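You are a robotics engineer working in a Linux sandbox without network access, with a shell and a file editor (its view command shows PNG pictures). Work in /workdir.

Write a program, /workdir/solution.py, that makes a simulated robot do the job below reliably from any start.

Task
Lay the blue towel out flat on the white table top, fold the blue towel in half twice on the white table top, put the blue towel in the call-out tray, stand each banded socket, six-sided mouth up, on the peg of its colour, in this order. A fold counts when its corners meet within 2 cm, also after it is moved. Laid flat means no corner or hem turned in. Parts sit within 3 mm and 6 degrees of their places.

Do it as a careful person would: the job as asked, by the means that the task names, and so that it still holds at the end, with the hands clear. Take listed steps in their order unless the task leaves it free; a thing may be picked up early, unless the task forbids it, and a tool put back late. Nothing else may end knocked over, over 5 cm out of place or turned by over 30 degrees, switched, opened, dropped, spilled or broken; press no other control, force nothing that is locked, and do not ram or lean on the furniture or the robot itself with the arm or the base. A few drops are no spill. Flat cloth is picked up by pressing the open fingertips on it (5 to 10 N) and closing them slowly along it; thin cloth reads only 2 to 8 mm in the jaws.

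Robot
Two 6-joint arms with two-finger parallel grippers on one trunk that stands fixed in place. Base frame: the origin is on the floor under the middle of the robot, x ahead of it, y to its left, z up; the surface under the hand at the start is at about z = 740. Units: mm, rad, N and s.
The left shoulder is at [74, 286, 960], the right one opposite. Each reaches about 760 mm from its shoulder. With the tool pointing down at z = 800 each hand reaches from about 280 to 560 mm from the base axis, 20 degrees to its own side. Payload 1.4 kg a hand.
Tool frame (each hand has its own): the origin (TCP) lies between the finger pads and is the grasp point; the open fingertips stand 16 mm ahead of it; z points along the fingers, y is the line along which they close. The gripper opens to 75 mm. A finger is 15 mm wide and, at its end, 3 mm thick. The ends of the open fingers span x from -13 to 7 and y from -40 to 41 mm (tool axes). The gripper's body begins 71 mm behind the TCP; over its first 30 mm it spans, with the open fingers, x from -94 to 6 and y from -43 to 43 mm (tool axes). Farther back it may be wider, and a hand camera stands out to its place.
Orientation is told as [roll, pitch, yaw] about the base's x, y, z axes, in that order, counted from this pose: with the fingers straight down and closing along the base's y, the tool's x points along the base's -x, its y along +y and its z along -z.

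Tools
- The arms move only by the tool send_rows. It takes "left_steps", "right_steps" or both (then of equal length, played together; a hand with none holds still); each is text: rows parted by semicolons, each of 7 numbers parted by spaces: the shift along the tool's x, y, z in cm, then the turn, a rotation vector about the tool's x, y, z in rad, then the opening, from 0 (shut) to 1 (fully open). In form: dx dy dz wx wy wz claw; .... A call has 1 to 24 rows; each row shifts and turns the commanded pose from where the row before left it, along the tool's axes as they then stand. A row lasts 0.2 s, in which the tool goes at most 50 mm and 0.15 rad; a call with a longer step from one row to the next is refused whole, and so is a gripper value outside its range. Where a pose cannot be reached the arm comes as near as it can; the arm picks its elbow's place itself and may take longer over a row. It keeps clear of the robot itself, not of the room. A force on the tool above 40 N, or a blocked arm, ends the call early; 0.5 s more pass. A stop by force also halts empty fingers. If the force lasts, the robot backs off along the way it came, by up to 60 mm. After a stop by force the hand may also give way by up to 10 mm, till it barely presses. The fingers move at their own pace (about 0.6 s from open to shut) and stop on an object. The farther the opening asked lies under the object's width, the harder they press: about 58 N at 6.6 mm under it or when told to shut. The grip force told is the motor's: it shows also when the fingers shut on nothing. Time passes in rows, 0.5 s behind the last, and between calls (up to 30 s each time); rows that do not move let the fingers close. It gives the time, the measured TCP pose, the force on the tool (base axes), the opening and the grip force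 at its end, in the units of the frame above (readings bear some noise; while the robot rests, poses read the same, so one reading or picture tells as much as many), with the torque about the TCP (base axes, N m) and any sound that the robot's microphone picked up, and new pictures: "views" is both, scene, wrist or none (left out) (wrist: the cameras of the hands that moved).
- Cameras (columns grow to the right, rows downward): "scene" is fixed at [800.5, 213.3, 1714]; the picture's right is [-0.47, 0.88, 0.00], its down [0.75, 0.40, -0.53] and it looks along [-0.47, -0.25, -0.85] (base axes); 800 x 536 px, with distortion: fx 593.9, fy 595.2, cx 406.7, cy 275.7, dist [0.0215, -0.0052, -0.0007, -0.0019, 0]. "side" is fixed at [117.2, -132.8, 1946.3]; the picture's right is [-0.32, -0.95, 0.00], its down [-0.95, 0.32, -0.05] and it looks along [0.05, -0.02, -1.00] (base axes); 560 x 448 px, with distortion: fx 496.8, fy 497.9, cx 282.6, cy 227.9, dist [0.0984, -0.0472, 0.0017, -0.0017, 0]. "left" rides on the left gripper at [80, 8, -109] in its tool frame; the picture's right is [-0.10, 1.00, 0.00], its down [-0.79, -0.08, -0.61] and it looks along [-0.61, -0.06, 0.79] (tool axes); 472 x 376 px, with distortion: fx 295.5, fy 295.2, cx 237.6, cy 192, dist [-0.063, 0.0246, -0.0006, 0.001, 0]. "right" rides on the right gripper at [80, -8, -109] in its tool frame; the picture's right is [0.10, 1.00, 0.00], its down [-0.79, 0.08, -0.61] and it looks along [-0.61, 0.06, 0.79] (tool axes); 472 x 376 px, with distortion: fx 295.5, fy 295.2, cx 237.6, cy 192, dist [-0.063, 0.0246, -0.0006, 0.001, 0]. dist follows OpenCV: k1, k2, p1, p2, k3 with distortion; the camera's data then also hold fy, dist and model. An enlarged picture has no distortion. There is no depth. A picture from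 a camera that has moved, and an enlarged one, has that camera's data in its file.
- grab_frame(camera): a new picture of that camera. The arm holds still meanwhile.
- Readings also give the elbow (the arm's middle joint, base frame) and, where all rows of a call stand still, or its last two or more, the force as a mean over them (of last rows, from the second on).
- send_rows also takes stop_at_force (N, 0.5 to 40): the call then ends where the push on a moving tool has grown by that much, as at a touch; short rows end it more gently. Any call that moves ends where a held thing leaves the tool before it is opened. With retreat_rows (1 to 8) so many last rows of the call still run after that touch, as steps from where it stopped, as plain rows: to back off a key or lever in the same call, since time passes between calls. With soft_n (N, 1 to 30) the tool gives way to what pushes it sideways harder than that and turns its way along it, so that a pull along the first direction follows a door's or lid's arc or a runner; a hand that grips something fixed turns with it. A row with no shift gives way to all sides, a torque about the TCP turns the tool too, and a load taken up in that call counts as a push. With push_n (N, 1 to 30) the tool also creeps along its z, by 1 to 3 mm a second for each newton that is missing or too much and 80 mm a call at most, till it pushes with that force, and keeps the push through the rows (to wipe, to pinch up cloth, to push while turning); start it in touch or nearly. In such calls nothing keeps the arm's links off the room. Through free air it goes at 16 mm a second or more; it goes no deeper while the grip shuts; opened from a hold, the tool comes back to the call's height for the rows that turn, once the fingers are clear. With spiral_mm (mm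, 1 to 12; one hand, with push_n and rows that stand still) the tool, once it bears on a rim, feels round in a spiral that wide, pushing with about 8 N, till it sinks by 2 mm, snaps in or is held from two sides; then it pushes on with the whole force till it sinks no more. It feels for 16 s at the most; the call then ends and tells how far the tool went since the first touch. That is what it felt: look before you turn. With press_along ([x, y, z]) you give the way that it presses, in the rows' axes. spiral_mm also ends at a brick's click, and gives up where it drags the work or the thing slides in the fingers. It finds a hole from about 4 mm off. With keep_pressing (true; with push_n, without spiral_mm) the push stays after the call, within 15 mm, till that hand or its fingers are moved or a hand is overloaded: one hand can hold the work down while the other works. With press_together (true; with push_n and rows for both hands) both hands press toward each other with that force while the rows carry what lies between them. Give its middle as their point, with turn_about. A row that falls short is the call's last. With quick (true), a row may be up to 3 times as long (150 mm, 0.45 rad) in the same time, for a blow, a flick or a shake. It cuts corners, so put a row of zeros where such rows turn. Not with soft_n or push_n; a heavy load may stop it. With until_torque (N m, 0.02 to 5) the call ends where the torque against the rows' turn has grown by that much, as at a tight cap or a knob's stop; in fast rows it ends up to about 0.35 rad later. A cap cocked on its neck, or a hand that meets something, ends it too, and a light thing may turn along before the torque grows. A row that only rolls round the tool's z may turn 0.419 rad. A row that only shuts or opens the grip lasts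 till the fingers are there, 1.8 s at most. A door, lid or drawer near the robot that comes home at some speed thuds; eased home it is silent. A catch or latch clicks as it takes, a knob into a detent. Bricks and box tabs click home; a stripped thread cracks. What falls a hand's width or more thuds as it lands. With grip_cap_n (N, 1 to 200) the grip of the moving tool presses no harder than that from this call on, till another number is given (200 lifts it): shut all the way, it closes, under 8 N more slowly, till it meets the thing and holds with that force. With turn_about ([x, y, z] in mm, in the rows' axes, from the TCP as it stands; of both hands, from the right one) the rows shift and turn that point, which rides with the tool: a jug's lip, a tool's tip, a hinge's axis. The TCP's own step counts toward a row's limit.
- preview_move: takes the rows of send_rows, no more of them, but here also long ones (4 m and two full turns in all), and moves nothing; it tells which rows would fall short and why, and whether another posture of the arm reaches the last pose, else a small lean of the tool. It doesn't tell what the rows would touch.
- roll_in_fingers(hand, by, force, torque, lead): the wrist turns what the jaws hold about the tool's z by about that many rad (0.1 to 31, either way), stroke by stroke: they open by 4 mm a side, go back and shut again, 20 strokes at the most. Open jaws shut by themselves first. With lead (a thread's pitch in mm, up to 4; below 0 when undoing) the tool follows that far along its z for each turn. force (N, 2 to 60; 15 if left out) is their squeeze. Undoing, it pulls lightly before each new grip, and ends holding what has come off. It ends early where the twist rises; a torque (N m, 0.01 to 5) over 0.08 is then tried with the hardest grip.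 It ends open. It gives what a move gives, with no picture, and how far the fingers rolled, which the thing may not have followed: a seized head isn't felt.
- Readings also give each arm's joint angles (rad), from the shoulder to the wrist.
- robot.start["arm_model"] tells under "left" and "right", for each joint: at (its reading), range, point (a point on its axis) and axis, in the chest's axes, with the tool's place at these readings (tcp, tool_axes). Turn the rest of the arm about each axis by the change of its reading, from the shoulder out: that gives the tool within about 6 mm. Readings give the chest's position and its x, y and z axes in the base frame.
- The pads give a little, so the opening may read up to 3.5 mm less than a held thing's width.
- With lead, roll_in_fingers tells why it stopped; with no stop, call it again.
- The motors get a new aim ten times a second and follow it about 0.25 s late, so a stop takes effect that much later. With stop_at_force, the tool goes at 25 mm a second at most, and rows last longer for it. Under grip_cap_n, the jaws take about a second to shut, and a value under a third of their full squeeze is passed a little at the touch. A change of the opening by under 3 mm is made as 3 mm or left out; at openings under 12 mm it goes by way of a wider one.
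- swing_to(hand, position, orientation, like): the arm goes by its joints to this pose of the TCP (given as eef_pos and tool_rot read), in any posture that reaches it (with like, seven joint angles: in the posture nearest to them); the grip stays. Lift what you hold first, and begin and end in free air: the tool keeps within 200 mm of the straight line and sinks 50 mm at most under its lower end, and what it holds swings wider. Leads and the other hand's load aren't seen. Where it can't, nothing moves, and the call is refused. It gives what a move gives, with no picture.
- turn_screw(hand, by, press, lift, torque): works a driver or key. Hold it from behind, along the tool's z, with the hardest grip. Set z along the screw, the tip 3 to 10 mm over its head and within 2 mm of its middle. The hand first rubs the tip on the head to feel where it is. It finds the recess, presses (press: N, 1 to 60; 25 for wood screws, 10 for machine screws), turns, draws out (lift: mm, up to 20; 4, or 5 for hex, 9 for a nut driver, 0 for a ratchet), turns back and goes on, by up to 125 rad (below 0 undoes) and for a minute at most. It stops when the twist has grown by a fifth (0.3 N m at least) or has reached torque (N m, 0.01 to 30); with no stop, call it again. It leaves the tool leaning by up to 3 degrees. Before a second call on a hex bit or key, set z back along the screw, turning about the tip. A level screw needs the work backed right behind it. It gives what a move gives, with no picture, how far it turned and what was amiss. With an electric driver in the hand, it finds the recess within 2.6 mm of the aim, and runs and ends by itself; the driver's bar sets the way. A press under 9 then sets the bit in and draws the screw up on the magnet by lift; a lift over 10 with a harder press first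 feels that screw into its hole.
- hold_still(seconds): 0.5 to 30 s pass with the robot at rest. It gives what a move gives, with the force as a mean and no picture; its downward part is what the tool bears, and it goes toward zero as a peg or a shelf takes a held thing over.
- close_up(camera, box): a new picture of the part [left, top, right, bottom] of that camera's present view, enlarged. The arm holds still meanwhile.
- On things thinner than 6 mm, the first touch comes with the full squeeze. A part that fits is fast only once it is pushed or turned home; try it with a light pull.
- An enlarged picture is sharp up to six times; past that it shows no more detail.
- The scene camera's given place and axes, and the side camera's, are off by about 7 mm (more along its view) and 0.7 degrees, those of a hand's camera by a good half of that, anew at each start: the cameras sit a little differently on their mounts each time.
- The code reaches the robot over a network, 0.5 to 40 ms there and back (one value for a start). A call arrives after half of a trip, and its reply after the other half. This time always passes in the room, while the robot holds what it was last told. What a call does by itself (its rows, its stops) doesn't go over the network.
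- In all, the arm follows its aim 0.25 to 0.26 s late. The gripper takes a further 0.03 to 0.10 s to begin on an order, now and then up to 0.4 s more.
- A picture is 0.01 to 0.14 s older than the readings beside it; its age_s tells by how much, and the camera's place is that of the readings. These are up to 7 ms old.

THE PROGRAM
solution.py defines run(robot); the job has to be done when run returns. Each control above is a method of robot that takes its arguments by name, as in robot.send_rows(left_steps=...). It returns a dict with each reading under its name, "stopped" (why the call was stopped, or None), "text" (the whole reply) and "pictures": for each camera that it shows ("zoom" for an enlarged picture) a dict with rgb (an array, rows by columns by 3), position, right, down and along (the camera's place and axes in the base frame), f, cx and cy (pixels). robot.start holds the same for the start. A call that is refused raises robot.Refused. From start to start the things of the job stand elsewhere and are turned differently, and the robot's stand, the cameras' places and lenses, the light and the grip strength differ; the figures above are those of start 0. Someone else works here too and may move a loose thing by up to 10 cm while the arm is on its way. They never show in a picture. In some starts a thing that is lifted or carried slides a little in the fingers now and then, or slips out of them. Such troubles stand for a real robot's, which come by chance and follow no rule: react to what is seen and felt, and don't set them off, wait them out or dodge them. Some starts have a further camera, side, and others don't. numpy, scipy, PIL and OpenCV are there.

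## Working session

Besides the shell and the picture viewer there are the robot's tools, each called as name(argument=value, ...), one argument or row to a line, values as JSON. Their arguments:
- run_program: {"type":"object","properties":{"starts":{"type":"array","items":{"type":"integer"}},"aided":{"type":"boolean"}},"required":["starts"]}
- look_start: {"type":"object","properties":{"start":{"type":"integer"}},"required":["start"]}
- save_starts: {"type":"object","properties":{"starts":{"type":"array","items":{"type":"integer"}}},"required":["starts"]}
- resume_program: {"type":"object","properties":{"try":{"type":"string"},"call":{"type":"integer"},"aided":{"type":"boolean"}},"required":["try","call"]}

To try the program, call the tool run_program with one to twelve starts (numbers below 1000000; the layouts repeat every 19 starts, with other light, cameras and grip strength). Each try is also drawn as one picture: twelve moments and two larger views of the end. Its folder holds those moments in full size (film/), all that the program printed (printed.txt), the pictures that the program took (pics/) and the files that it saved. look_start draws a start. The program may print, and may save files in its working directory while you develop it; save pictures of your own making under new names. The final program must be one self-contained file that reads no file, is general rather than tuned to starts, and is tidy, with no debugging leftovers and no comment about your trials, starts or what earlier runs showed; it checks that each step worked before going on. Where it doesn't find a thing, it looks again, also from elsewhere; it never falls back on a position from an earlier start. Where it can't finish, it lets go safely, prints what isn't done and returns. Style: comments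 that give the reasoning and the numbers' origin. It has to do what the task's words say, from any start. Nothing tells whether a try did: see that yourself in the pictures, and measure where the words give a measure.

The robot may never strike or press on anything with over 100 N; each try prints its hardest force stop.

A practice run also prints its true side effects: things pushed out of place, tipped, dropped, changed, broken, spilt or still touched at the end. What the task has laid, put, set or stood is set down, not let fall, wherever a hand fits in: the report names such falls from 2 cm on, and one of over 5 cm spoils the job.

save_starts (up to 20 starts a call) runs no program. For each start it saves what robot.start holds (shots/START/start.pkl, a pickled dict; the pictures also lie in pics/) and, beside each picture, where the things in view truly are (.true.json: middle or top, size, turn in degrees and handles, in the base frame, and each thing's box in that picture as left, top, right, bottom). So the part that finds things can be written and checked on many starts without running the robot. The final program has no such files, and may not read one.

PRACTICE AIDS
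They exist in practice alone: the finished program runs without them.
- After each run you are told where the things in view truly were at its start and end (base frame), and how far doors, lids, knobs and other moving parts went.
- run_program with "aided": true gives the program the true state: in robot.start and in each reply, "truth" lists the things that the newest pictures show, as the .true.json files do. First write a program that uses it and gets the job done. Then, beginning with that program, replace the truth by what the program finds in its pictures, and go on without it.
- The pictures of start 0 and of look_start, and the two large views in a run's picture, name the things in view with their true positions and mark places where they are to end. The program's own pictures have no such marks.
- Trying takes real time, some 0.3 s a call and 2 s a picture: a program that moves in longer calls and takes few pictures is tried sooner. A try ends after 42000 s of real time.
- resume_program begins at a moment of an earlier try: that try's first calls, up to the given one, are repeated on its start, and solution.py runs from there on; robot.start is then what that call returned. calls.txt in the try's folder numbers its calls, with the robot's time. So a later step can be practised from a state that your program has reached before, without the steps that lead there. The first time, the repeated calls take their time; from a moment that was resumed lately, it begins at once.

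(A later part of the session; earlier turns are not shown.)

```bash
cd /workdir && cat src/60_towel.py src/64_fold.py
```

```text
# ----------------------------------------------------------------------------------------------
# Taking hold of the towel and letting it go
# ----------------------------------------------------------------------------------------------

PINCH_OPENING = 48.0  # the towel is stiff: between fingers much closer than 40 mm it does not buckle up
PINCH_FORCE = 7.0     # the task asks for 5 to 10 N
WIPE_FORCE = 2.5      # enough to draw the whole towel along
INSET = 9.0           # of the fingertips from the outline
HELD = INSET + 1.5 + PINCH_OPENING  # from the hem to where the cloth leaves the inner finger
SET_DOWN = 8.0        # height of the fingers' ends over the cloth's bed when they let go
SLOW = 60.0           # mm/s near things: the arm stops 0.25 s late, and at this pace stays well under 100 N
ARM_GAP = 60.0
LONGEST_HANG = 500.0  # held this high near a corner, the towel clears the tray and the sockets


class Cloth:
    def __init__(self, shop):
        self.shop, self.rig, self.lane = shop, shop.rig, shop.lane
        self.middle = shop.lane.place(TOWEL_SHORT / 2, 100)

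    def survey(self, park=True):
        """The towel's outlines in the fixed cameras, the one seen most from above first."""
        rig, shop = self.rig, self.shop
        if park:
            rig.park()
        for half in (340, 520):
            square = [self.middle + (x, y, 0) for x in (-half, half) for y in (-half, half)]
            views = [rig.look_at(name, square) for name in rig.fixed]
            outlines = [o for o in (Outline(view, self.middle, half + 100, shop.rail.covers) for view in views) if o.found]
            whole = [o for o in outlines if self.in_full_view(o)]
            if whole or not park:
                break
        outlines = sorted(whole or outlines, key=lambda o: -unit(o.view.p - o.middle)[2])
        if not outlines:
            raise GiveUp('the towel was not found')
        self.middle = outlines[0].middle
        return outlines

    def in_full_view(self, outline):
        arms = np.vstack([self.rig.body(hand, *self.rig.pose(hand)) for hand in HANDS])
        view, rim = outline.view, outline.rim[::10]
        sights = (rim - view.p) / np.linalg.norm(rim - view.p, axis=1, keepdims=True)
        return view.shows(rim, 3).all() and np.linalg.norm(np.cross(sights[:, None], arms - view.p), axis=-1).min() > 40

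    def holds(self, hand):
        return self.rig.jaws[hand] == 0 and self.rig.opening(hand) > 0.7  # empty jaws read 0, cloth 1.3 mm or more

    def plan_pinch(self, outline, hand, corner, yaw):
        """Cost, spot and tool axes of the best pinch at a corner, or None if it is out of reach.

        The ridge should run along `yaw`, where the cloth will be pulled taut; it then leaves no pleat.
        """
        rig, best = self.rig, None
        for turn in (0, 0.25, -0.25, 0.5, -0.5, 0.8, -0.8, 1.2, -1.2, 1.57):
            for flip in (0, np.pi):
                cost = 40 * abs(turn) + 8 * flip
                spot = outline.pinch_spot(corner, aim(yaw + turn), PINCH_OPENING, INSET, self.shop.free_for_fingers)
                if spot is None or (best and cost + dist(spot, corner) >= best[0]):
                    continue
                lean = rig.least_lean(hand, [spot, spot + 40 * UP], yaw + turn + flip)
                if lean is None:
                    continue
                R = aim(yaw + turn + flip, lean)
                cost += dist(spot, corner) + 25 * abs(lean)
                if (best is None or cost < best[0]) and min(rig.arm_gap({hand: (spot + up * UP, R)}) for up in (0, 65, 130)) > ARM_GAP:
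                    best = cost, spot, R
        return best

    def hover(self, hand, spot, R, height):
        """Brings the open hand over a spot. Returns its camera's view, or None if it did not get there."""
        rig = self.rig
        rig.jaws[hand] = FULL_OPENING
        over = rig.within_reach(hand, at_height(spot, TABLE_Z) + height * R[:, 2] / R[2, 2], R)
        rig.move({hand: rig.way_to(hand, *over)}, speed=240, rest=1)
        return rig.look(hand) if rig.reached(hand, over[0]) else None

    def aim_at_corner(self, hand, corner, spot, R, opening, inset):
        """The hand's own camera settles the last millimetres. None if the towel no longer lies as it was seen."""
        view = self.hover(hand, spot, R, 65)
        near = view and Outline(view, spot, 130, self.shop.rail.covers, least_area=1200)
        exact = near.pinch_spot(corner, R, opening, inset, self.shop.free_for_fingers) if near and near.found else None
        if exact is None or dist(exact, spot) > max(30, 0.65 * opening):
            return None
        return self.rig.within_reach(hand, at_height(exact, self.shop.bed(exact)), R, margin=0.02)

    def pinch_corners(self, grips):
        """Takes the cloth at corners: {hand: (corner, spot, axes)}. Where layers lie on each other, it takes a wider and firmer pinch."""
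        for opening, inset, force in ((PINCH_OPENING, INSET, PINCH_FORCE), (56.0, 14.0, 10.0), (72.0, 12.0, 15.0)):
            poses = {}
            for hand in [hand for hand in grips if not self.holds(hand)]:
                poses[hand] = self.aim_at_corner(hand, *grips[hand], opening, inset)
                if poses[hand] is None:
                    return False
            if not poses or self.close_on(poses, opening, force):
                return True
        return False

    def aim_at(self, outline, poses, height):
        """Corrects poses on the flat or folded towel by the hands' cameras, which see its hems from `height`.
        None if the towel no longer lies as it was seen."""
        exact = {}
        for hand, (spot, R) in poses.items():
            view = self.hover(hand, spot, R, height / R[2, 2] ** 2)  # a leaning camera sees the table only far ahead
            spot = view and outline.as_seen(spot, view, lambda points: self.rig.clear_of_fingers(hand, view, points))
            if spot is None:
                return None
            exact[hand] = at_height(spot, TABLE_Z), R
        return exact

    def pressing(self, hands, force):
        down = unit(sum(self.rig.axes(hand).T @ -UP for hand in hands))
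        return dict(push_n=force, press_along=down.tolist())

    def slide_jaws(self, hands, opening, force, motion=lambda a, b: np.zeros(6)):
        """Opens or shuts fingertips that press on the cloth, 6 mm a row. `motion` gives the hand's shift
        and turn in the base's axes while the opening goes from a to b."""
        rig = self.rig
        rig.jaws.update({hand: opening for hand in hands})
        for _ in range(5):  # a ridge that buckles between the fingers can pass for a loss and end the call
            now = max(rig.opening(hand) for hand in hands)
            openings = np.r_[np.linspace(now, opening, int(abs(opening - now) / 6) + 2), opening, opening]
            rows = {hand: [] for hand in hands}
            for hand in hands:
                R = rig.axes(hand)
                for a, b in zip(openings, openings[1:]):
                    shift, turn = np.split(motion(a, b), 2)
                    rows[hand].append(np.r_[R.T @ shift / 10, R.T @ turn, b / FULL_OPENING])
                    R = rot(turn) @ R
            if 'left the tool' not in (rig.send(rows, **self.pressing(hands, force))['stopped'] or ''):
                break

    def touch_down(self, poses, opening, force, thick=2.0):
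        rig, hands = self.rig, list(poses)
        rig.jaws.update({hand: opening for hand in hands})
        for height, speed in ((45, 150), (thick + 12, SLOW), (thick + 5, SLOW)):  # each step makes good what the last one fell short of
            goals = {hand: [(spot + height * UP, R)] for hand, (spot, R) in poses.items()}
            if rig.move(goals, speed=speed)['stopped'] or not all(rig.reached(hand, goals[hand][0][0]) for hand in hands):
                return False
        for hand in hands:
            rig.set_jaws(hand, [opening] * 8, **self.pressing([hand], force))
        return True

    def close_on(self, poses, opening=PINCH_OPENING, force=PINCH_FORCE, thick=2.0, **motion):
        if not self.touch_down(poses, opening, force, thick):
            return False
        rig = self.rig
        self.slide_jaws(list(poses), 0, force, **motion)
        return self.carry({hand: [(at_height(rig.tip(hand), spot[2] + 25 + thick), rig.axes(hand) if motion else R)]
                           for hand, (spot, R) in poses.items()}, speed=100)

    def carry(self, paths, **options):
        """Moves hands that hold cloth. Tells whether they got there and all still hold it."""
        for _ in range(6):
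            stopped = self.rig.move(paths, **options)['stopped']
            if not (stopped and 'left the tool' in stopped and all(map(self.holds, paths))):
                break
            # A ridge that settles in the jaws can pass for a loss and end the call; go on from there.
            passed = min(np.linalg.norm([pose[0] - self.rig.tip(hand) for pose in path], axis=1).argmin() for hand, path in paths.items())
            paths = {hand: path[passed:] for hand, path in paths.items()}
        return not stopped and all(map(self.holds, paths))

    def let_go(self, hands, along=np.zeros(3)):
        """Opens the fingers. Moving by half the opening meanwhile keeps the trailing finger at rest."""
        rig = self.rig
        rig.jaws.update({hand: PINCH_OPENING for hand in hands})
        rig.shift(hands, along * PINCH_OPENING / 2, speed=SLOW, rest=2)
        rig.shift(hands, UP * 50, speed=120)

    def back_off(self, hand):
        """Opens the fingers and draws them out of the cloth the way they point."""
        self.rig.set_jaws(hand, [30] * 2)
        self.rig.shift(hand, -90 * self.rig.axes(hand)[:, 2], speed=120)

    def wipe(self, steps):
        """Both hands press lightly on the near corners and draw them toward the robot and apart.

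        A step is (toward, apart, opening). Pressing harder, the fingertips would stick to the table.
        """
        rig, lane = self.rig, self.lane
        rig.jaws.update({hand: steps[-1][2] for hand in HANDS})
        rig.send({hand: [np.r_[rig.axes(hand).T @ (way * apart * lane.side - near * lane.out) / 10, 0, 0, 0, gap / FULL_OPENING]
                         for near, apart, gap in steps] for hand, way in zip(HANDS, (-1, 1))}, **self.pressing(HANDS, WIPE_FORCE))
        rig.move({hand: [(rig.tip(hand) + by, rig.axes(hand)) for by in (20 * UP, 60 * UP + 20 * lane.out)] for hand in HANDS}, speed=120)

    def put_down(self):
        """Draws whatever is still held onto the lane in a line, so that nothing falls and no heap forms."""
        rig, lane = self.rig, self.lane
        if all(map(self.holds, HANDS)) and np.linalg.norm(rig.tip('left') - rig.tip('right')) < 220:  # too close to move side by side
            self.back_off('left')
        hands = [hand for hand in HANDS if self.holds(hand)]
        rig.park([hand for hand in HANDS if hand not in hands])
        paths = {}
        for hand in hands:
            tip, way = rig.tip(hand), []
            if tip[2] > TABLE_Z + 60 or lane.gap(tip) > 30:
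                side = np.clip((tip - lane.origin) @ lane.side, 15, TOWEL_LONG)
                first, last = (side, side) if len(hands) == 2 else (60, 400) if hand == 'right' else (120, 15)
                high = max(tip[2] - TABLE_Z, 220) if lane.gap(tip) < 30 else max(tip[2] - TABLE_Z, LONGEST_HANG)
                way = [at_height(tip, TABLE_Z + high), lane.place(240, first, high), lane.place(240, first, min(high, 380))]
                tip = lane.place(60, last)
            paths[hand] = rig.carry_poses(hand, way + [at_height(tip, CLOTH_Z + 2 * SET_DOWN)], yaw_of(rig.axes(hand)))
        if hands:
            self.carry(paths, speed=150)
            self.let_go(hands)
            self.middle = lane.place(TOWEL_SHORT / 2, TOWEL_LONG / 2)

    def hem_poses(self, span, way, left_way=None):
        """Poses that lead the hem between the hands along (out, up) over the lane; the left end may lag."""
        rig, lane, inset = self.rig, self.lane, 15.0
        line = rig.tip('right') - rig.tip('left')
        turn = wrap(heading(lane.side) - heading(line)) if dist(line, [0, 0]) > 150 else 0.0
        left_way = left_way or way
        sides = np.sqrt(span ** 2 - (np.subtract(way, left_way) ** 2).sum(1))
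        return {'left': rig.carry_poses('left', [lane.place(out, inset, up) for out, up in left_way], heading(lane.side)),
                'right': rig.carry_poses('right', [lane.place(out, inset + side, up) for (out, up), side in zip(way, sides)],
                                         yaw_of(rig.axes('right')) + turn)}


# ----------------------------------------------------------------------------------------------
# Folding the towel and putting it in the tray
# ----------------------------------------------------------------------------------------------

PACKET_LONG, PACKET_WIDE = TOWEL_LONG / 2, TOWEL_SHORT / 2
HEM_GRIP = 24.0   # from the long hems to the middle of the pinch for the second fold
SPINE_OPENING = 70.0  # two layers buckle together only over this length
CLAMP_DEEP = 42.0  # how far the left fingers reach over the hanging hems
CLAMP_LOW = 166.0  # and how far under the right ones they shut: the corners hang 180 to 197 mm deep
HEM_SWING = 0.19  # the hems' slope as they hang
DRAW_OUT = CLAMP_DEEP + 28  # which frees the left fingers again
SCOOP_OPENING, SCOOP_DEEP = 55.0, 35.0
SCOOP_ASIDE = 35.0  # from the spine's middle toward the open side, so that the pull runs to the corners


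def scoop_tilt(opening):
    """Keeps the outer fingertip on the table while the inner one bears on four layers."""
    return 4 / max(opening, 11.5)


def packet_at(corner, facing):
    """The twice folded towel's corners. `corner` is that of the open layers, and the spine lies toward `facing`."""
    right = np.cross(facing, UP)
    return np.array([corner + PACKET_LONG * a * facing + PACKET_WIDE * b * right for a, b in ((0, 1), (1, 1), (1, 0), (0, 0))])


class Towel(Laying):
    """A fold is made by pinching the towel along its middle and lifting it: the ridge becomes the crease,
    and the halves hang corner to corner. Then it is laid on the table again."""

    def __init__(self, shop):
        super().__init__(shop)
        self.facing = None  # where the packet's spine points

    def fold_into_tray(self):
        """Takes the towel from state to state. A step that has left it as it lay is tried again;
        if that does not help, or if a step has spoilt it, it is laid out anew."""
        steps = self.fold_lengthwise, self.fold_across, self.put_in_tray
        states = (lambda outline: all(self.good_hems(outline)),
                  lambda outline: self.is_folded(outline, TOWEL_LONG, self.lane.side),
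                  lambda outline: self.is_folded(outline, PACKET_LONG, self.facing),
                  self.is_in_tray)
        outline, done, tries = self.lay_out(False), 0, 0
        while done < len(steps):
< truncated lines 265-301 >
...ot self.carry({hand: [(at_height(rig.tip(hand), CLOTH_Z + drop + 40), rig.axes(hand))] for hand in HANDS}, speed=100):
            return False
        snap(self, 'lifted')
        if not self.carry(paths, speed=100):
            return False
        snap(self, 'laid')
        self.let_go(HANDS, -lane.out)
        self.middle = lane.place(100, TOWEL_LONG / 2)
        return True

    def way_down(self, hand, end, forward, turn, way, leans, most):
        """Strain, poses and lean of a hand that draws the packet forward onto its bed, or None.

        `way` lists the distance before the end, the height and how far the fingers should trail;
        they trail more, up to `most`, where the arm needs that for its reach.
        """
        choices = []
        for lean in leans:
            R, poses, strain = aim(heading(forward) + turn, lean), [], 3 * abs(lean)
            for back, up, least in way[::-1]:
                tip = end - back * forward + up * UP
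                trail = next((t for t in np.arange(least, most, 0.1) if self.rig.room(hand, tip, trailing(R, forward, t)) > 0.05), None)
                if trail is None:
                    break
                poses.insert(0, (tip, trailing(R, forward, trail)))
                strain += trail - least
            else:
                choices.append((strain, poses, lean))
        return min(choices, key=lambda choice: choice[0], default=None)

    def fold_across(self, outline):
        """The right hand lifts the strip by the middle of its long hems. Left to hang free, the four corners
        would fan out, so the left hand strokes them together and holds them till the packet lies on the table."""
        rig = self.rig
        box = outline.rectangle(self.lane.side)
        out = np.cross(UP, unit(box[1] + box[2] - box[0] - box[3]))
        spot = (box[2] + box[3]) / 2 - HEM_GRIP * out
        corner, self.facing = self.packet_place()
        held, inward = self.hanging_pose(corner)
        lean = rig.least_lean('right', [spot, spot + 180 * UP], heading(out))
        grip = lean is not None and self.aim_at(outline, {'right': (spot, aim(heading(out), lean))}, 180)
        if not (grip and self.pinch_both_layers(grip)):
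            return False
        snap(self, 'pinched')
        lifted = rig.within_reach('right', at_height(rig.tip('right'), TABLE_Z + 260), rig.axes('right'))
        if not (self.carry({'right': [lifted]}, speed=100) and self.carry({'right': [held]}, speed=120, rest=4)):
            return False
        snap(self, 'hung')
        if not self.clamp_corners(inward):
            return False
        snap(self, 'clamped')
        offset = rig.tip('left') - rig.tip('right')
        _, paths, free = self.bridge_poses(corner, self.facing, -offset[2], offset @ inward)
        if not (self.carry({hand: path[:3] for hand, path in paths.items()}, speed=100)
                and self.carry({hand: path[3:] for hand, path in paths.items()}, speed=SLOW)):
            return False
        snap(self, 'laid')
        rig.jaws['right'] = 30.0
        rig.shift('right', 13 * self.facing, speed=SLOW, rest=2)
        rig.shift('right', 60 * UP)
        rig.park(['right'])
        rig.jaws['left'] = 14.0  # the lower finger stays where it is, and is then drawn out from under the packet
        rig.shift('left', 5 * rig.axes('left')[:, 1] * np.sign(rig.axes('left')[2, 1]), rest=2)
        rig.go('left', *free, speed=SLOW)
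        self.middle = packet_at(corner, self.facing).mean(0)
        return True

    def pinch_both_layers(self, grip):
        """Where only the top layer has buckled, the fingers spread it out again and press harder."""
        rig = self.rig
        if self.touch_down(grip, SPINE_OPENING, 10.0):
            for force in Q.get('f2', (16.0, 23.0, 30.0)):
                self.slide_jaws(['right'], 0, force)
                if rig.opening('right') > 3.4:  # a ridge of one layer reads about 2 mm, of two about 4
                    return self.carry({'right': [(rig.tip('right') + 30 * UP, grip['right'][1])]}, speed=100)
                self.slide_jaws(['right'], SPINE_OPENING, 7.0)
        return False

    @staticmethod
    def clamp_poses(held, inward):
        """The left hand's way to the hanging hems, and down along them."""
        top, low = (held + (CLAMP_DEEP - HEM_GRIP - HEM_SWING * down) * inward - down * UP for down in (80, CLAMP_LOW))  # under 80, the layers have parted
        return [(tip, aim(heading(inward), np.pi / 2)) for tip in (top - 110 * inward, top, low)]

    def hanging_pose(self, near):
        """The right hand's pose that leaves both arms most room, and the way that the left fingers then point."""
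        rig, best = self.rig, (-np.inf, None, None)
        spots = [self.lane.place(out, side) for out in range(110, 240, 40) for side in range(20, 420, 50)]
        for spot, yaw in product(sorted(spots, key=lambda spot: dist(spot, near))[:12], (-1.6, -1.45)):
            held = rig.within_reach('right', at_height(spot, 1060), aim(yaw + np.pi))
            poses = self.clamp_poses(held[0], toward(yaw))
            room = min(rig.room('left', *pose) for pose in poses)
            worth = min(200 * room, rig.arm_gap({'left': poses[1], 'right': held})) - dist(held[0], near) / 30
            best = max(best, (worth, held, toward(yaw)), key=lambda choice: choice[0])
        print('hanging', '%.0f' % best[0], fmt(best[1][0]), '%.2f' % heading(best[2]))
        return best[1:]

    def clamp_corners(self, inward):
        rig = self.rig
        before, top, low = self.clamp_poses(rig.tip('right'), inward)
        rig.jaws['left'] = FULL_OPENING
        rig.move({'left': rig.way_to('left', *before)}, speed=240)
        rig.go('left', *top, speed=100, rest=1)
        if self.holds('right') and rig.reached('left', top[0]):
            rig.set_jaws('left', [50, 30, 12, 12, 12])  # four layers are 8 mm thick, and slide through this slot
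            rig.go('left', *low, speed=SLOW, rest=1)
            rig.set_jaws('left', [0, 0, 0])
        if not self.holds('left'):
            self.back_off('left')
        return all(map(self.holds, HANDS))

    def bridge_poses(self, corner, facing, length=CLAMP_LOW, aside=CLAMP_DEEP - HEM_GRIP - HEM_SWING * CLAMP_LOW, most=np.inf):
        """Strain and poses with which the hands lower the packet like a drawbridge, hinged at the clamped corners,
        and the pose that frees the left fingers. The poses are left unfinished if the strain passes `most`.

        The left fingers end up over and under the layers, slanting just enough for the gripper to clear the table.
        """
        rig, right = self.rig, np.cross(facing, UP)
        hinge = at_height(corner + 25 * facing + 0.85 * CLAMP_DEEP * right, TABLE_Z + 6)

        def clamp_axes(angle, slant):
            return rot(facing * slant) @ rot(-right * min(1.5 * angle, np.pi / 2)) @ aim(heading(right), np.pi / 2)

        for slant in (0.55, 0.75, 0.95, 1.15):  # a steeper hand stays further from the chest
            free = hinge - DRAW_OUT * right + 7 * UP, clamp_axes(1.5, slant)
            if rig.room('left', *free) > 0.05:
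                break
        paths, strain = {hand: [] for hand in HANDS}, slant - 0.55 + 10 * (rig.room('left', *free) <= 0.05)
        for angle, up, slant in ((1.5, 2, 0.55), (1.3, 4, 0.55), (1.0, 22, 0.5), (0.7, 60, 0.35), (0.35, 110, 0.1)):
            clamp = hinge + up * UP, clamp_axes(angle, slant)
            strain += 10 * (rig.room('left', *clamp) <= 0.05)
            if strain > most:
                break
            tip = clamp[0] + length * rot(-right * angle) @ UP - aside * right
            # The right fingers should trail; they do so less where the arm needs that for its reach.
            spines = ((less, (tip, trailing(aim(heading(-right) - 0.15 * (angle < 1)), facing, min(angle, 0.4) - less))) for less in np.arange(0, 1.0, 0.15))
            less, spine = next((choice for choice in spines if rig.room('right', *choice[1]) > 0.05), (20, (tip, aim(heading(-right)))))
            strain += less / 2 + max(65 - rig.arm_gap({'left': clamp, 'right': spine}), 0) / 15
            paths['left'].insert(0, clamp)
            paths['right'].insert(0, spine)
        return strain, paths, free

    def packet_place(self):
        """Corner and facing of the packet's place, from which it is easiest to draw into the tray."""
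        shop, choices = self.shop, []
        for out, side, yaw in product(range(40, 240, 30), range(-150, 240, 30), np.arange(0.1, 1.4, 0.2)):
            corner, facing = self.lane.place(out, side), toward(yaw)
            box = packet_at(corner, facing)
            rim = np.vstack([np.linspace(a, b, 6) for a, b in zip(box, np.roll(box, -1, 0))] + [box[1:3] + 30 * facing])
            if shop.gap(rim).min() > 25 and shop.is_open_table(rim).all():
                choices.append((self.drag_way(box)[0], corner, facing))
        best = (np.inf, None, None)
        for strain, corner, facing in sorted(choices, key=lambda choice: choice[0]):
            if strain < best[0]:
                strain += self.bridge_poses(corner, facing, most=min(best[0], 10) - strain)[0]
            if strain + 0.3 < min(best[0], 10):  # the way into the tray adds that much at least
                best = min(best, (strain + self.drag_plan(packet_at(corner, facing))[0], corner, facing), key=lambda choice: choice[0])
        if best[0] > 10:
            raise GiveUp('there is no place on the table from which the folded towel can be taken to the tray')
        print('packet', '%.2f' % best[0], fmt(best[1]), '%.2f' % heading(best[2]))
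        return best[1:]

    def drag_way(self, box):
        """Strain and points of the fingers' way from the packet's spine over the tray's near rim into the bay.

        The packet follows like a trailer; it should have come into line when it passes the rim.
        """
        rail = self.shop.rail
        facing, forward = unit(box[1] + box[2] - box[0] - box[3]), self.shop.into_bay()
        grip = (box[1] + box[2]) / 2 + SCOOP_ASIDE * np.cross(UP, facing) - (SCOOP_DEEP + 15) * facing
        wall = at_height(rail.place(BAY_CENTRE) - BAY_HALF[1] * forward + 20 * np.cross(UP, forward), TABLE_Z)
        first = np.clip((grip - wall) @ forward / 2, -150, -45)
        last = PACKET_LONG - SCOOP_DEEP + 22
        # The rim is 28 mm high, and the spine droops beside the fingers.
        points = [wall + run * forward + up * UP for run, up in ((first, 45), (-20, 52), (20, 56), (90, 52), (last - 20, 42), (last, 22))]
        tail, strain = grip - 110 * facing, abs(wrap(heading(points[0] - grip) - heading(facing))) + dist(grip, wall) / 500
        for tip in np.vstack([np.linspace(a, b, 8) for a, b in zip([grip] + points, points[:4])]):
            tail = tip - 110 * unit(at_height(tip - tail, 0))
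            strain += min([dist(tail, place) for place in self.shop.sockets.values()] + [np.inf]) < 115
        return strain + 6 * abs(wrap(heading(tip - tail) - heading(forward))), points

    def drag_plan(self, box):
        """Strain, hand, pose for the scoop, and poses into the bay."""
        rig, forward, best = self.rig, self.shop.into_bay(), (np.inf, None, None, None)
        facing, points = unit(box[1] + box[2] - box[0] - box[3]), self.drag_way(box)[1]
        spot = (box[1] + box[2]) / 2 + SCOOP_ASIDE * np.cross(UP, facing) - (SCOOP_DEEP - SCOOP_OPENING / 2) * facing
        for hand, turn in product(HANDS, (-np.pi / 2, np.pi / 2)):
            for lean in (0, 0.1, -0.1, 0.2, -0.2, 0.3, -0.3, 0.4, -0.4, 0.5, 0.6):
                first, last = (trailing(aim(heading(facing) + turn, lean), facing, scoop_tilt(opening)) for opening in (SCOOP_OPENING, 0))
                if min(rig.room(hand, spot, first), rig.room(hand, spot + 120 * UP, first), rig.room(hand, spot - 45 * facing, last)) > 0.06:
                    # Turned a little further, the hand offsets the pull's being off centre.
                    poses = [rig.within_reach(hand, point, trailing(aim(heading(forward) + turn + 0.1), forward, 0.3), 0.05) for point in points]
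                    miss = max(np.linalg.norm(pose[0] - point) + 100 * (rig.room(hand, *pose) < 0.05) for pose, point in zip(poses, points))
                    strain = 4 * abs(lean) + miss / 10 + max(np.arccos(-pose[1][2, 2]) for pose in poses)
                    best = min(best, (strain, hand, (spot, first), poses), key=lambda choice: choice[0])
                    break
        return best

    def put_in_tray(self, outline):
        """Scoops up the packet's spine and draws it over the rim. The rest stays flat, so the layers keep their places.

        The inner finger pins the layers while the outer one runs under them from the bare table.
        The hand follows by more than half of the jaws' stroke, as a taut top layer would be drawn off the others.
        """
        rig = self.rig
        self.shop.follow_tray()
        box = outline.rectangle(self.facing)
        facing, forward = unit(box[1] + box[2] - box[0] - box[3]), self.shop.into_bay()
        strain, hand, grip, poses = self.drag_plan(box)
        grip = strain < 10 and self.aim_at(outline, {hand: grip}, 120)
        print('into tray', hand, '%.2f %.2f' % (strain, self.drag_way(box)[0]), poses and fmt([np.arccos(-p[1][2, 2]) for p in poses], 2))
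        if not (grip and self.close_on(grip, SCOOP_OPENING, 8.0, 8.0, motion=lambda a, b: np.r_[
                0.7 * (b - a) * facing, (scoop_tilt(b) - scoop_tilt(a)) * np.cross(UP, facing)])):
            return False
        snap(self, 'scooped')
        if not self.carry({hand: poses}, speed=80):
            return False
        snap(self, 'dragged')
        R = rig.axes(hand)
        ahead = 25 * R[:, 1] * np.sign(R[:, 1] @ forward)
        rig.jaws[hand] = 50.0  # the outer finger makes way for the spine to unroll, and must not sink in doing so
        rig.shift(hand, at_height(ahead, abs(ahead[2])), speed=SLOW, rest=2)
        rig.shift(hand, 20 * UP - 50 * R[:, 2], speed=SLOW)
        self.middle, self.facing = poses[-1][0] - 70 * forward, forward
        return True

    def is_folded(self, outline, length, along):
        """Layers that do not meet make the outline larger than the packet should be, or leave its corners blunt."""
        box = outline.rectangle(along)
        over = dist(box, np.roll(box, -1, 0)) - np.tile([length, TOWEL_SHORT / 2], 2)
        blunt = dist(box[:, None], outline.rim).min(1)
        print('folded? over', fmt(over), 'blunt', fmt(blunt), 'area %.3f' % (outline.area / length / TOWEL_SHORT * 2))
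        return np.abs(over).max() < 17 and blunt.max() < 18 and outline.area < 1.12 * length * TOWEL_SHORT / 2

    def is_in_tray(self, outline):
        self.shop.follow_tray()
        rail = self.shop.rail
        beyond = (np.abs(rail.local(outline.rim) - BAY_CENTRE)[:, :2] - BAY_HALF).max()
        print('beyond the bay %.0f' % beyond)
        return self.is_folded(outline, PACKET_LONG, rail.R[:, 1]) and beyond < 8
```

```bash
cd /workdir && sed -n 38,90p src/64_fold.py && cat src/50_outline.py src/45_table.py
```

```text
        """Takes the towel from state to state. A step that has left it as it lay is tried again;
        if that does not help, or if a step has spoilt it, it is laid out anew."""
        steps = self.fold_lengthwise, self.fold_across, self.put_in_tray
        states = (lambda outline: all(self.good_hems(outline)),
                  lambda outline: self.is_folded(outline, TOWEL_LONG, self.lane.side),
                  lambda outline: self.is_folded(outline, PACKET_LONG, self.facing),
                  self.is_in_tray)
        outline, done, tries = self.lay_out(False), 0, 0
        while done < len(steps):
            made = steps[done](outline)
            self.put_down()
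            outline = self.survey()[0]
            print('STEP', done, made); fold_data(self, done + made)
            if made and states[done + 1](outline):
                done, tries = done + 1, 0
            elif tries < 2 and states[done](outline):
                tries += 1
            else:
                outline, done, tries = self.lay_out(True), 0, 0

    def fold_lengthwise(self, outline):
        rig, lane = self.rig, self.lane
        box = outline.rectangle(lane.side)
        ends = np.array([box[0] + box[3], box[1] + box[2]]) / 2
        along, inset = unit(ends[1] - ends[0]), 22.0
        spots = ends + np.outer([inset, -inset], along)
        span, drop = dist(*spots), (TOWEL_SHORT - PINCH_OPENING) / 2
        way = [(200, drop + 35, 0), (200, drop + 16, 0), (120, drop - 18, 0), (20, 22, 0), (0, SET_DOWN, 0)]
        grips, paths = {}, {}
        for hand, spot, side in zip(HANDS, spots, (inset, inset + span)):
            for askew in (0, 0.15, -0.15, 0.3, -0.3):
                # A hand keeps one lean all the way, so as not to wring the crease.
                yaw = heading(along) + askew
                leans = [lean for lean in np.arange(-0.3, 0.81, 0.05) if all(rig.room(hand, spot + up * UP, aim(yaw, lean)) > 0.06 for up in (0, 90))]
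                found = self.way_down(hand, lane.place(52, side), -lane.out, np.pi / 2 + askew, way, leans, 0.9)
                if found:
                    grips[hand], paths[hand] = (spot, aim(yaw, found[2])), found[1]
                    print('fold1', hand, askew, '%.2f %.2f' % (found[2], found[0] - 3 * abs(found[2])))
                    break
            else:
                return False
        grips = self.aim_at(outline, grips, 100)
        if not (grips and self.close_on(grips)):
            return False
        snap(self, 'pinched')
        if not self.carry({hand: [(at_height(rig.tip(hand), CLOTH_Z + drop + 40), rig.axes(hand))] for hand in HANDS}, speed=100):
            return False
        snap(self, 'lifted')
        if not self.carry(paths, speed=100):
            return False
        snap(self, 'laid')
        self.let_go(HANDS, -lane.out)
        self.middle = lane.place(100, TOWEL_LONG / 2)


# ----------------------------------------------------------------------------------------------
# The towel's outline on the table
# ----------------------------------------------------------------------------------------------

TOWEL_LONG, TOWEL_SHORT = 432.0, 294.0  # measured on the flat towel
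TOWEL_DIAGONAL = np.hypot(TOWEL_LONG, TOWEL_SHORT)
TOWEL_AREA = TOWEL_LONG * TOWEL_SHORT
CLOTH_Z = TABLE_Z + 2.0


def balanced(view, blur):
    """The picture's logarithm, without the colour cast that its grey parts show."""
    light = np.log(cv2.GaussianBlur(view.rgb.astype(np.float32), (0, 0), blur) + 6)
    cast = light - light[..., 2:]
    grey = (np.abs(cast) < [0.35, 0.2, 1]).all(-1) & (light[..., 1] > np.log(50))
    return light - np.median(cast[grey], 0) if grey.any() else light


def blueness(view):
    """About 0.5 on the towel, 0.25 in its sheen and 0 on the table."""
    r, g, b = np.moveaxis(balanced(view, 0.7), -1, 0)
    return np.minimum(0.55 * (b - r), 1.2 * (b - g))


class Corner:
    """A point that juts out of the outline. `trust` tells how much it looks like a true corner."""

    def __init__(self, point, sides, trust):
        self.point, self.sides, self.trust = point, sides, trust


class Outline:
    """The blue patch nearest to a place, as one view shows it on the table."""

    def __init__(self, view, near, half, tray, least_area=8000.0):
        self.view = view
        self.plan = Plan(at_height(near, CLOTH_Z), half, 1.0)
        points = self.plan.points()
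        values = view.sample(points, blueness(view))
        blue = cv2.morphologyEx(np.uint8((np.nan_to_num(values) > 0.17) & ~tray(points)), cv2.MORPH_OPEN, np.ones((3, 3), np.uint8))
        patches = [c[:, 0] for c in cv2.findContours(blue, cv2.RETR_EXTERNAL, cv2.CHAIN_APPROX_NONE)[0]
                   if cv2.contourArea(c) > least_area]
        self.found = bool(patches)
        if not self.found:
            return
        patch = min(patches, key=lambda c: dist(self.plan.place(c), near).min())
        self.mask = cv2.fillPoly(np.zeros_like(blue), [patch], 1)
        self.depths = cv2.distanceTransform(np.pad(self.mask, 1), cv2.DIST_L2, 5)[1:-1, 1:-1]
        self.area = float(self.mask.sum())
        rim = self.plan.place(patch)
        length = np.r_[0, np.cumsum(dist(rim, np.roll(rim, -1, 0)))]
        closed = np.vstack([rim, rim[:1]])
        self.rim = np.stack([np.interp(np.arange(0, length[-1], 1.05), length, c) for c in closed.T], 1)  # about 1 mm apart
        self.middle = self.plan.place(np.argwhere(self.mask).mean(0)[::-1])

    def depth(self, points):
        """How far inside the outline the points lie."""
        cells = self.plan.cells(points)
        return ndimage.map_coordinates(self.depths, [cells[..., 1], cells[..., 0]], order=1)

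    def extreme(self, direction):
        return self.rim[(self.rim @ direction).argmax()]

    def corners(self):
        """A true corner is a sharp right angle between straight hems; the end of a fold seldom is."""
        rim = ndimage.gaussian_filter1d(self.rim, 1.0, axis=0, mode='wrap')
        before, after = np.roll(rim, 22, 0) - rim, np.roll(rim, -22, 0) - rim
        angle = np.arccos(np.clip((before * after).sum(1) / np.linalg.norm(before, axis=1) / np.linalg.norm(after, axis=1), -1, 1))
        tips = np.flatnonzero((angle == ndimage.minimum_filter1d(angle, 35, mode='wrap')) & (angle < 2.5)
                              & (self.depth(rim + (before + after) / 3) > 0.5))
        corners = []
        for tip in tips:
            lines = [rim[(tip + way * np.arange(5, 36)) % len(rim)] for way in (-1, 1)]
            sides = [unit(line[-8:].mean(0) - line[:8].mean(0)) for line in lines]
            bow = sum(np.cross(line - line.mean(0), side)[:, 2].std() for line, side in zip(lines, sides))
            along = np.linalg.lstsq(np.stack([sides[0], -sides[1]], 1), lines[1].mean(0) - lines[0].mean(0), rcond=None)[0]
            apex = lines[0].mean(0) + along[0] * sides[0]
            blunt = dist(apex, self.rim).min()
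            skew = np.degrees(np.arcsin(np.clip(sides[0] @ sides[1], -1, 1)))
            trust = 1 / (1 + (skew / 14) ** 2 + (bow / 1.5) ** 2 + (blunt / 4) ** 2)
            corners.append(Corner(apex if blunt < 4 else rim[tip], sides, trust))
        return corners

    def hem_evidence(self, corner, held):
        """The share of the way from a corner to a held one along which a hem can be followed.

        A hem shows as the outline, or as a thin dark line where it lies on cloth; under cloth it does not show.
        """
        way = unit(at_height(held - corner, 0))
        along, across = np.arange(0, dist(held, corner) - 110), np.arange(-60.0, 61)  # the grip crumples the rest
        points = corner + along[:, None, None] * way + across[:, None] * np.cross(UP, way)
        light = np.log(10 + np.nan_to_num(self.view.sample(points))[..., 2])
        line = ndimage.gaussian_filter(light, (2.5, 1.5), order=(0, 2))
        depth = self.depth(points)
        grain = np.median(np.abs(line[depth > 5])) + 1e-6 if (depth > 5).any() else 1.0
        shown = np.where(depth > 5, np.clip(line / grain / 3 - 0.7, 0, 1), depth > 0)
        best = np.where(np.abs(across) < 8, 0.0, -np.inf)
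        for row in shown[:len(shown) // 4 * 4].reshape(-1, 4, len(across)).mean(1):  # the path may veer by 2 mm in 4
            best = row + ndimage.grey_dilation(best, structure=-0.12 * np.abs(np.arange(-2, 3)))
        return best.max() / (len(along) // 4)

    def rectangle(self, along):
        """Where the hems of a four-sided outline meet. The first side runs nearest to `along`, and the
        third corner lies to the left of it."""
        box = at_height(cv2.boxPoints(cv2.minAreaRect(self.rim[:, :2].astype(np.float32))), CLOTH_Z)
        if np.cross(box[1] - box[0], box[2] - box[1])[2] < 0:
            box = box[::-1]
        box = np.roll(box, -np.argmax([unit(b - a) @ along for a, b in zip(box, np.roll(box, -1, 0))]), 0)
        corners = []
        for k, corner in enumerate(box):
            ways = unit(box[k - 1] - corner), unit(box[(k + 1) % 4] - corner)
            u, v = ((self.rim - corner) @ way for way in ways)
            hems = u[(v > 20) & (v < 75) & (u < v)], v[(u > 20) & (u < 75) & (v < u)]
            corners.append(corner + sum(way * (np.median(hem) if len(hem) else 0) for way, hem in zip(ways, hems)))
        return np.array(corners)

    def pinch_spot(self, near, R, opening, inset, free):
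        """The spot nearest to a point where both fingertips stand `inset` inside the cloth, or None."""
        spots = Plan(at_height(near, CLOTH_Z), 100, 2.0).points().reshape(-1, 3)
        half = R[:, 1] * (opening + 3) / 2  # a fingertip is 3 mm thick and 15 wide
        wide = np.cross(R[:, 1], UP) * 7.5
        spots = spots[np.minimum.reduce([self.depth(spots + k * half + j * wide) for k in (-1, 0, 1) for j in (-1, 1)]) >= inset]
        behind = -R[:, 2] * 35 / -R[2, 2]  # where the fingers pass the height of a socket
        spots = spots[np.all([free(spots + k * half + j * behind) for k in (-1, 1) for j in (0, 1)], 0)]
        return spots[dist(spots, near).argmin()] if len(spots) else None

    def as_seen(self, spot, view, clear):
        """Where a hand's camera shows a spot of this outline, or None if the towel has been moved."""
        rim = ndimage.gaussian_filter1d(self.rim, 3.0, axis=0, mode='wrap')
        normals = np.cross(np.roll(rim, -4, 0) - np.roll(rim, 4, 0), UP)[::4]
        rim, normals = rim[::4], normals / np.linalg.norm(normals, axis=1, keepdims=True)
        normals *= np.sign(np.mean(self.depth(rim - 4 * normals) - self.depth(rim + 4 * normals)))
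        across = np.arange(-20, 20.1, 0.5)
        lines = rim[:, None] + normals[:, None] * across[:, None]
        shown = clear(lines).all(1) & (dist(rim, view.p) < 2 * (view.p[2] - CLOTH_Z))  # flatter sights are too unsure
        if shown.sum() < 20:
            return None
        rim, normals = rim[shown], normals[shown]
        profiles = np.nan_to_num(view.sample(lines[shown], blueness(view)))
        offset, fall = peak_of(-ndimage.gaussian_filter1d(profiles, 2.0, order=1, axis=1), across)
        found, nadir = rim + normals * offset[:, None], at_height(view.p, CLOTH_Z)
        spread = np.array([8.0, 8.0, 0.02, 0.025])  # shift, turn, and scale from an error in the camera's height

        def misfit(x):
            placed = spot + (rim - spot) @ rot([0, 0, x[2]]).T + [x[0], x[1], 0]
            return np.r_[((nadir + (placed - nadir) * (1 + x[3]) - found) * normals).sum(1) * (fall > 0.01) / 2, x / spread]

        fit = least_squares(misfit, np.zeros(4), loss='soft_l1', x_scale=spread)
        agree = (np.abs(fit.fun[:-4]) < 2) & (fall > 0.01)
        print('as_seen', fmt(fit.x, 3), len(agree), '%.2f' % agree.mean())
        return spot + [fit.x[0], fit.x[1], 0] if agree.mean() > 0.6 else None


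def lowest_point(views, held, clear_of_fingers):
    """The lowest point of the cloth that hangs from `held`, carved from a hand camera's views, or None.

    A single view gives no depth; the cloth is then taken to hang straight under the hand.
    """
    cell = 3.0
    points = Plan(at_height(held, 0), 135, cell).points() + np.arange(held[2] - 545, held[2] - 110, cell)[:, None, None, None] * UP
    cloth, seen = np.ones(points.shape[:-1], bool), 0
    for view in views:
        # The tip is often pale with sheen. So is a window, but not in the same place from all sides.
        blue = view.sample(points, cv2.dilate(np.float32(blueness(view) > 0.11), np.ones((5, 5), np.uint8)))
        clear = clear_of_fingers(view, points)
        cloth &= ~clear | (blue > 0.5)
        seen = seen + clear
    if len(views) == 1:
        cloth &= np.abs((points - held) @ unit(at_height(held - views[0].p, 0))) < 6
    parts, count = ndimage.label(cloth & (seen >= min(len(views), 3)), np.ones((3, 3, 3)))
    if not count:
        return None
    sizes = np.bincount(parts.ravel())
    towel = points[(parts > 0) & (sizes[parts] > 0.1 * sizes[1:].max())]
    bottom = towel[:, 2].min()
    tip = towel[towel[:, 2].argmin()]
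    return at_height(towel[(towel[:, 2] < bottom + 20) & (dist(towel, tip) < 25)].mean(0), bottom + cell)


# ----------------------------------------------------------------------------------------------
# The room on the table
# ----------------------------------------------------------------------------------------------

SOCKET_BERTH = 65.0  # between a socket's middle and the cloth, as the hanging towel swings and flares
LONGEST_RUN = 410.0  # the towel's width, and some 110 mm over which it is drawn smooth


class TableEdge:
    """The table's front edge: the one long line before the tray that all views put in the same place."""

    def __init__(self, rail, views):
        """`views` have their poses in the rail's frame."""
        across, along = np.arange(-380.0, -80), np.arange(-420.0, 200, 8)
        best = (-1.0, 0.0, 0.0)
        for slant in np.arange(-0.2, 0.201, 0.01):  # the tray may stand some 10 degrees askew
            points = at_height(np.stack(np.broadcast_arrays(across + slant * along[:, None], along[:, None]), -1), TABLE_Z - RAIL_Z)
            votes = 0
            for view in views:
                light = np.log(20 + view.sample(points).mean(-1))
                slope = np.abs(ndimage.gaussian_filter1d(light, 1.5, order=1, axis=1))
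                line = np.nan_to_num(np.minimum(slope, 0.015)).mean(0)
                votes = votes + ndimage.maximum_filter1d(line - ndimage.median_filter(line, 31), 5)
            votes = votes * (np.abs(across - across.mean()) < 130)  # the filters fail at the ends
            best = max(best, (votes.max(), across[votes.argmax()], slant))
        self.point = rail.place([best[1], 0, 0])
        self.inward = rail.R @ unit([1, -best[2], 0])

    def depth(self, points):
        return (np.asarray(points, float) - self.point) @ self.inward


class Lane:
    """Where the towel is laid out: from its near left corner, `out` runs away from the robot and
    `side` to the right. The left hand holds the left end, the right hand the right end."""

    def __init__(self, rail, edge, sockets):
        x, y, yaw = (a.reshape(-1, 1) for a in np.meshgrid(np.arange(195.0, 400, 10), np.arange(-450.0, 450, 10),
                                                           np.arange(-0.6, 0.61, 0.05)))
        origin = np.c_[x, y, 0 * x + CLOTH_Z]
        out, side = np.c_[np.cos(yaw), np.sin(yaw), 0 * x], np.c_[np.sin(yaw), -np.cos(yaw), 0 * x]
        near_left, far_left = origin, origin + TOWEL_SHORT * out
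        near_right, far_right = near_left + TOWEL_DIAGONAL * side, far_left + TOWEL_DIAGONAL * side
        corners = np.array([near_left, far_left, near_right, far_right])
        beside = np.abs(rail.local(corners)[..., 1]).min(0) - TRAY_Y
        one_side = np.ptp(np.sign(rail.local(corners)[..., 1]), axis=0) == 0
        # The gripper's body needs 30 mm before the chest; the hem between the hands needs none.
        passing = origin + side * np.clip((CHEST[0, 1] - y) / side[:, 1:2], 0, TOWEL_DIAGONAL)
        fits = one_side & (beside > 45) & (edge.depth(corners).min(0) > 30) & (passing[:, 0] > CHEST[1, 0])
        # Held up, the towel may meet the table as far out as the tray and the left arm's 725 mm allow.
        runs = np.arange(TOWEL_SHORT, LONGEST_RUN, 5)[:, None, None]
        depths = TOWEL_SHORT + 5 * np.cumprod((rail.tray_gap(origin + runs * out) > 25)
                                              & (dist(origin + runs * out + 15 * side, SHOULDER['left']) < 725), 0).sum(0)
        # The near corners are pinched, which takes 100 mm more of the reach than letting go does.
        strain = np.max([dist(near_left, SHOULDER['left']) + 100, dist(far_left, SHOULDER['left']),
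                         dist(near_right, SHOULDER['right']) + 60, dist(far_right, SHOULDER['right']), dist(far_left, SHOULDER['right'])], 0)
        cost = np.maximum(strain, 560) + 0.1 * strain - depths + 60 * np.abs(yaw[:, 0]) + 1e4 * ~fits
        for socket in sockets:  # one that stands in the way has to be moved first
            cost = cost + 8 * (self.gap_of(socket - origin, out, side) < SOCKET_BERTH)
        best = cost.argmin()
        if not fits[best]:
            raise GiveUp('there is no room on the table to lay the towel out')
        self.origin, self.out, self.side, self.depth = origin[best], out[best], side[best], depths[best]

    @staticmethod
    def gap_of(offset, out, side):
        u, v = (offset * out).sum(-1), (offset * side).sum(-1)
        return np.hypot(u - np.clip(u, 0, TOWEL_SHORT), v - np.clip(v, 0, TOWEL_DIAGONAL))

    def gap(self, points):
        return self.gap_of(points - self.origin, self.out, self.side)

    def place(self, out, side, height=0.0):
        return self.origin + out * self.out + side * self.side + height * UP
```

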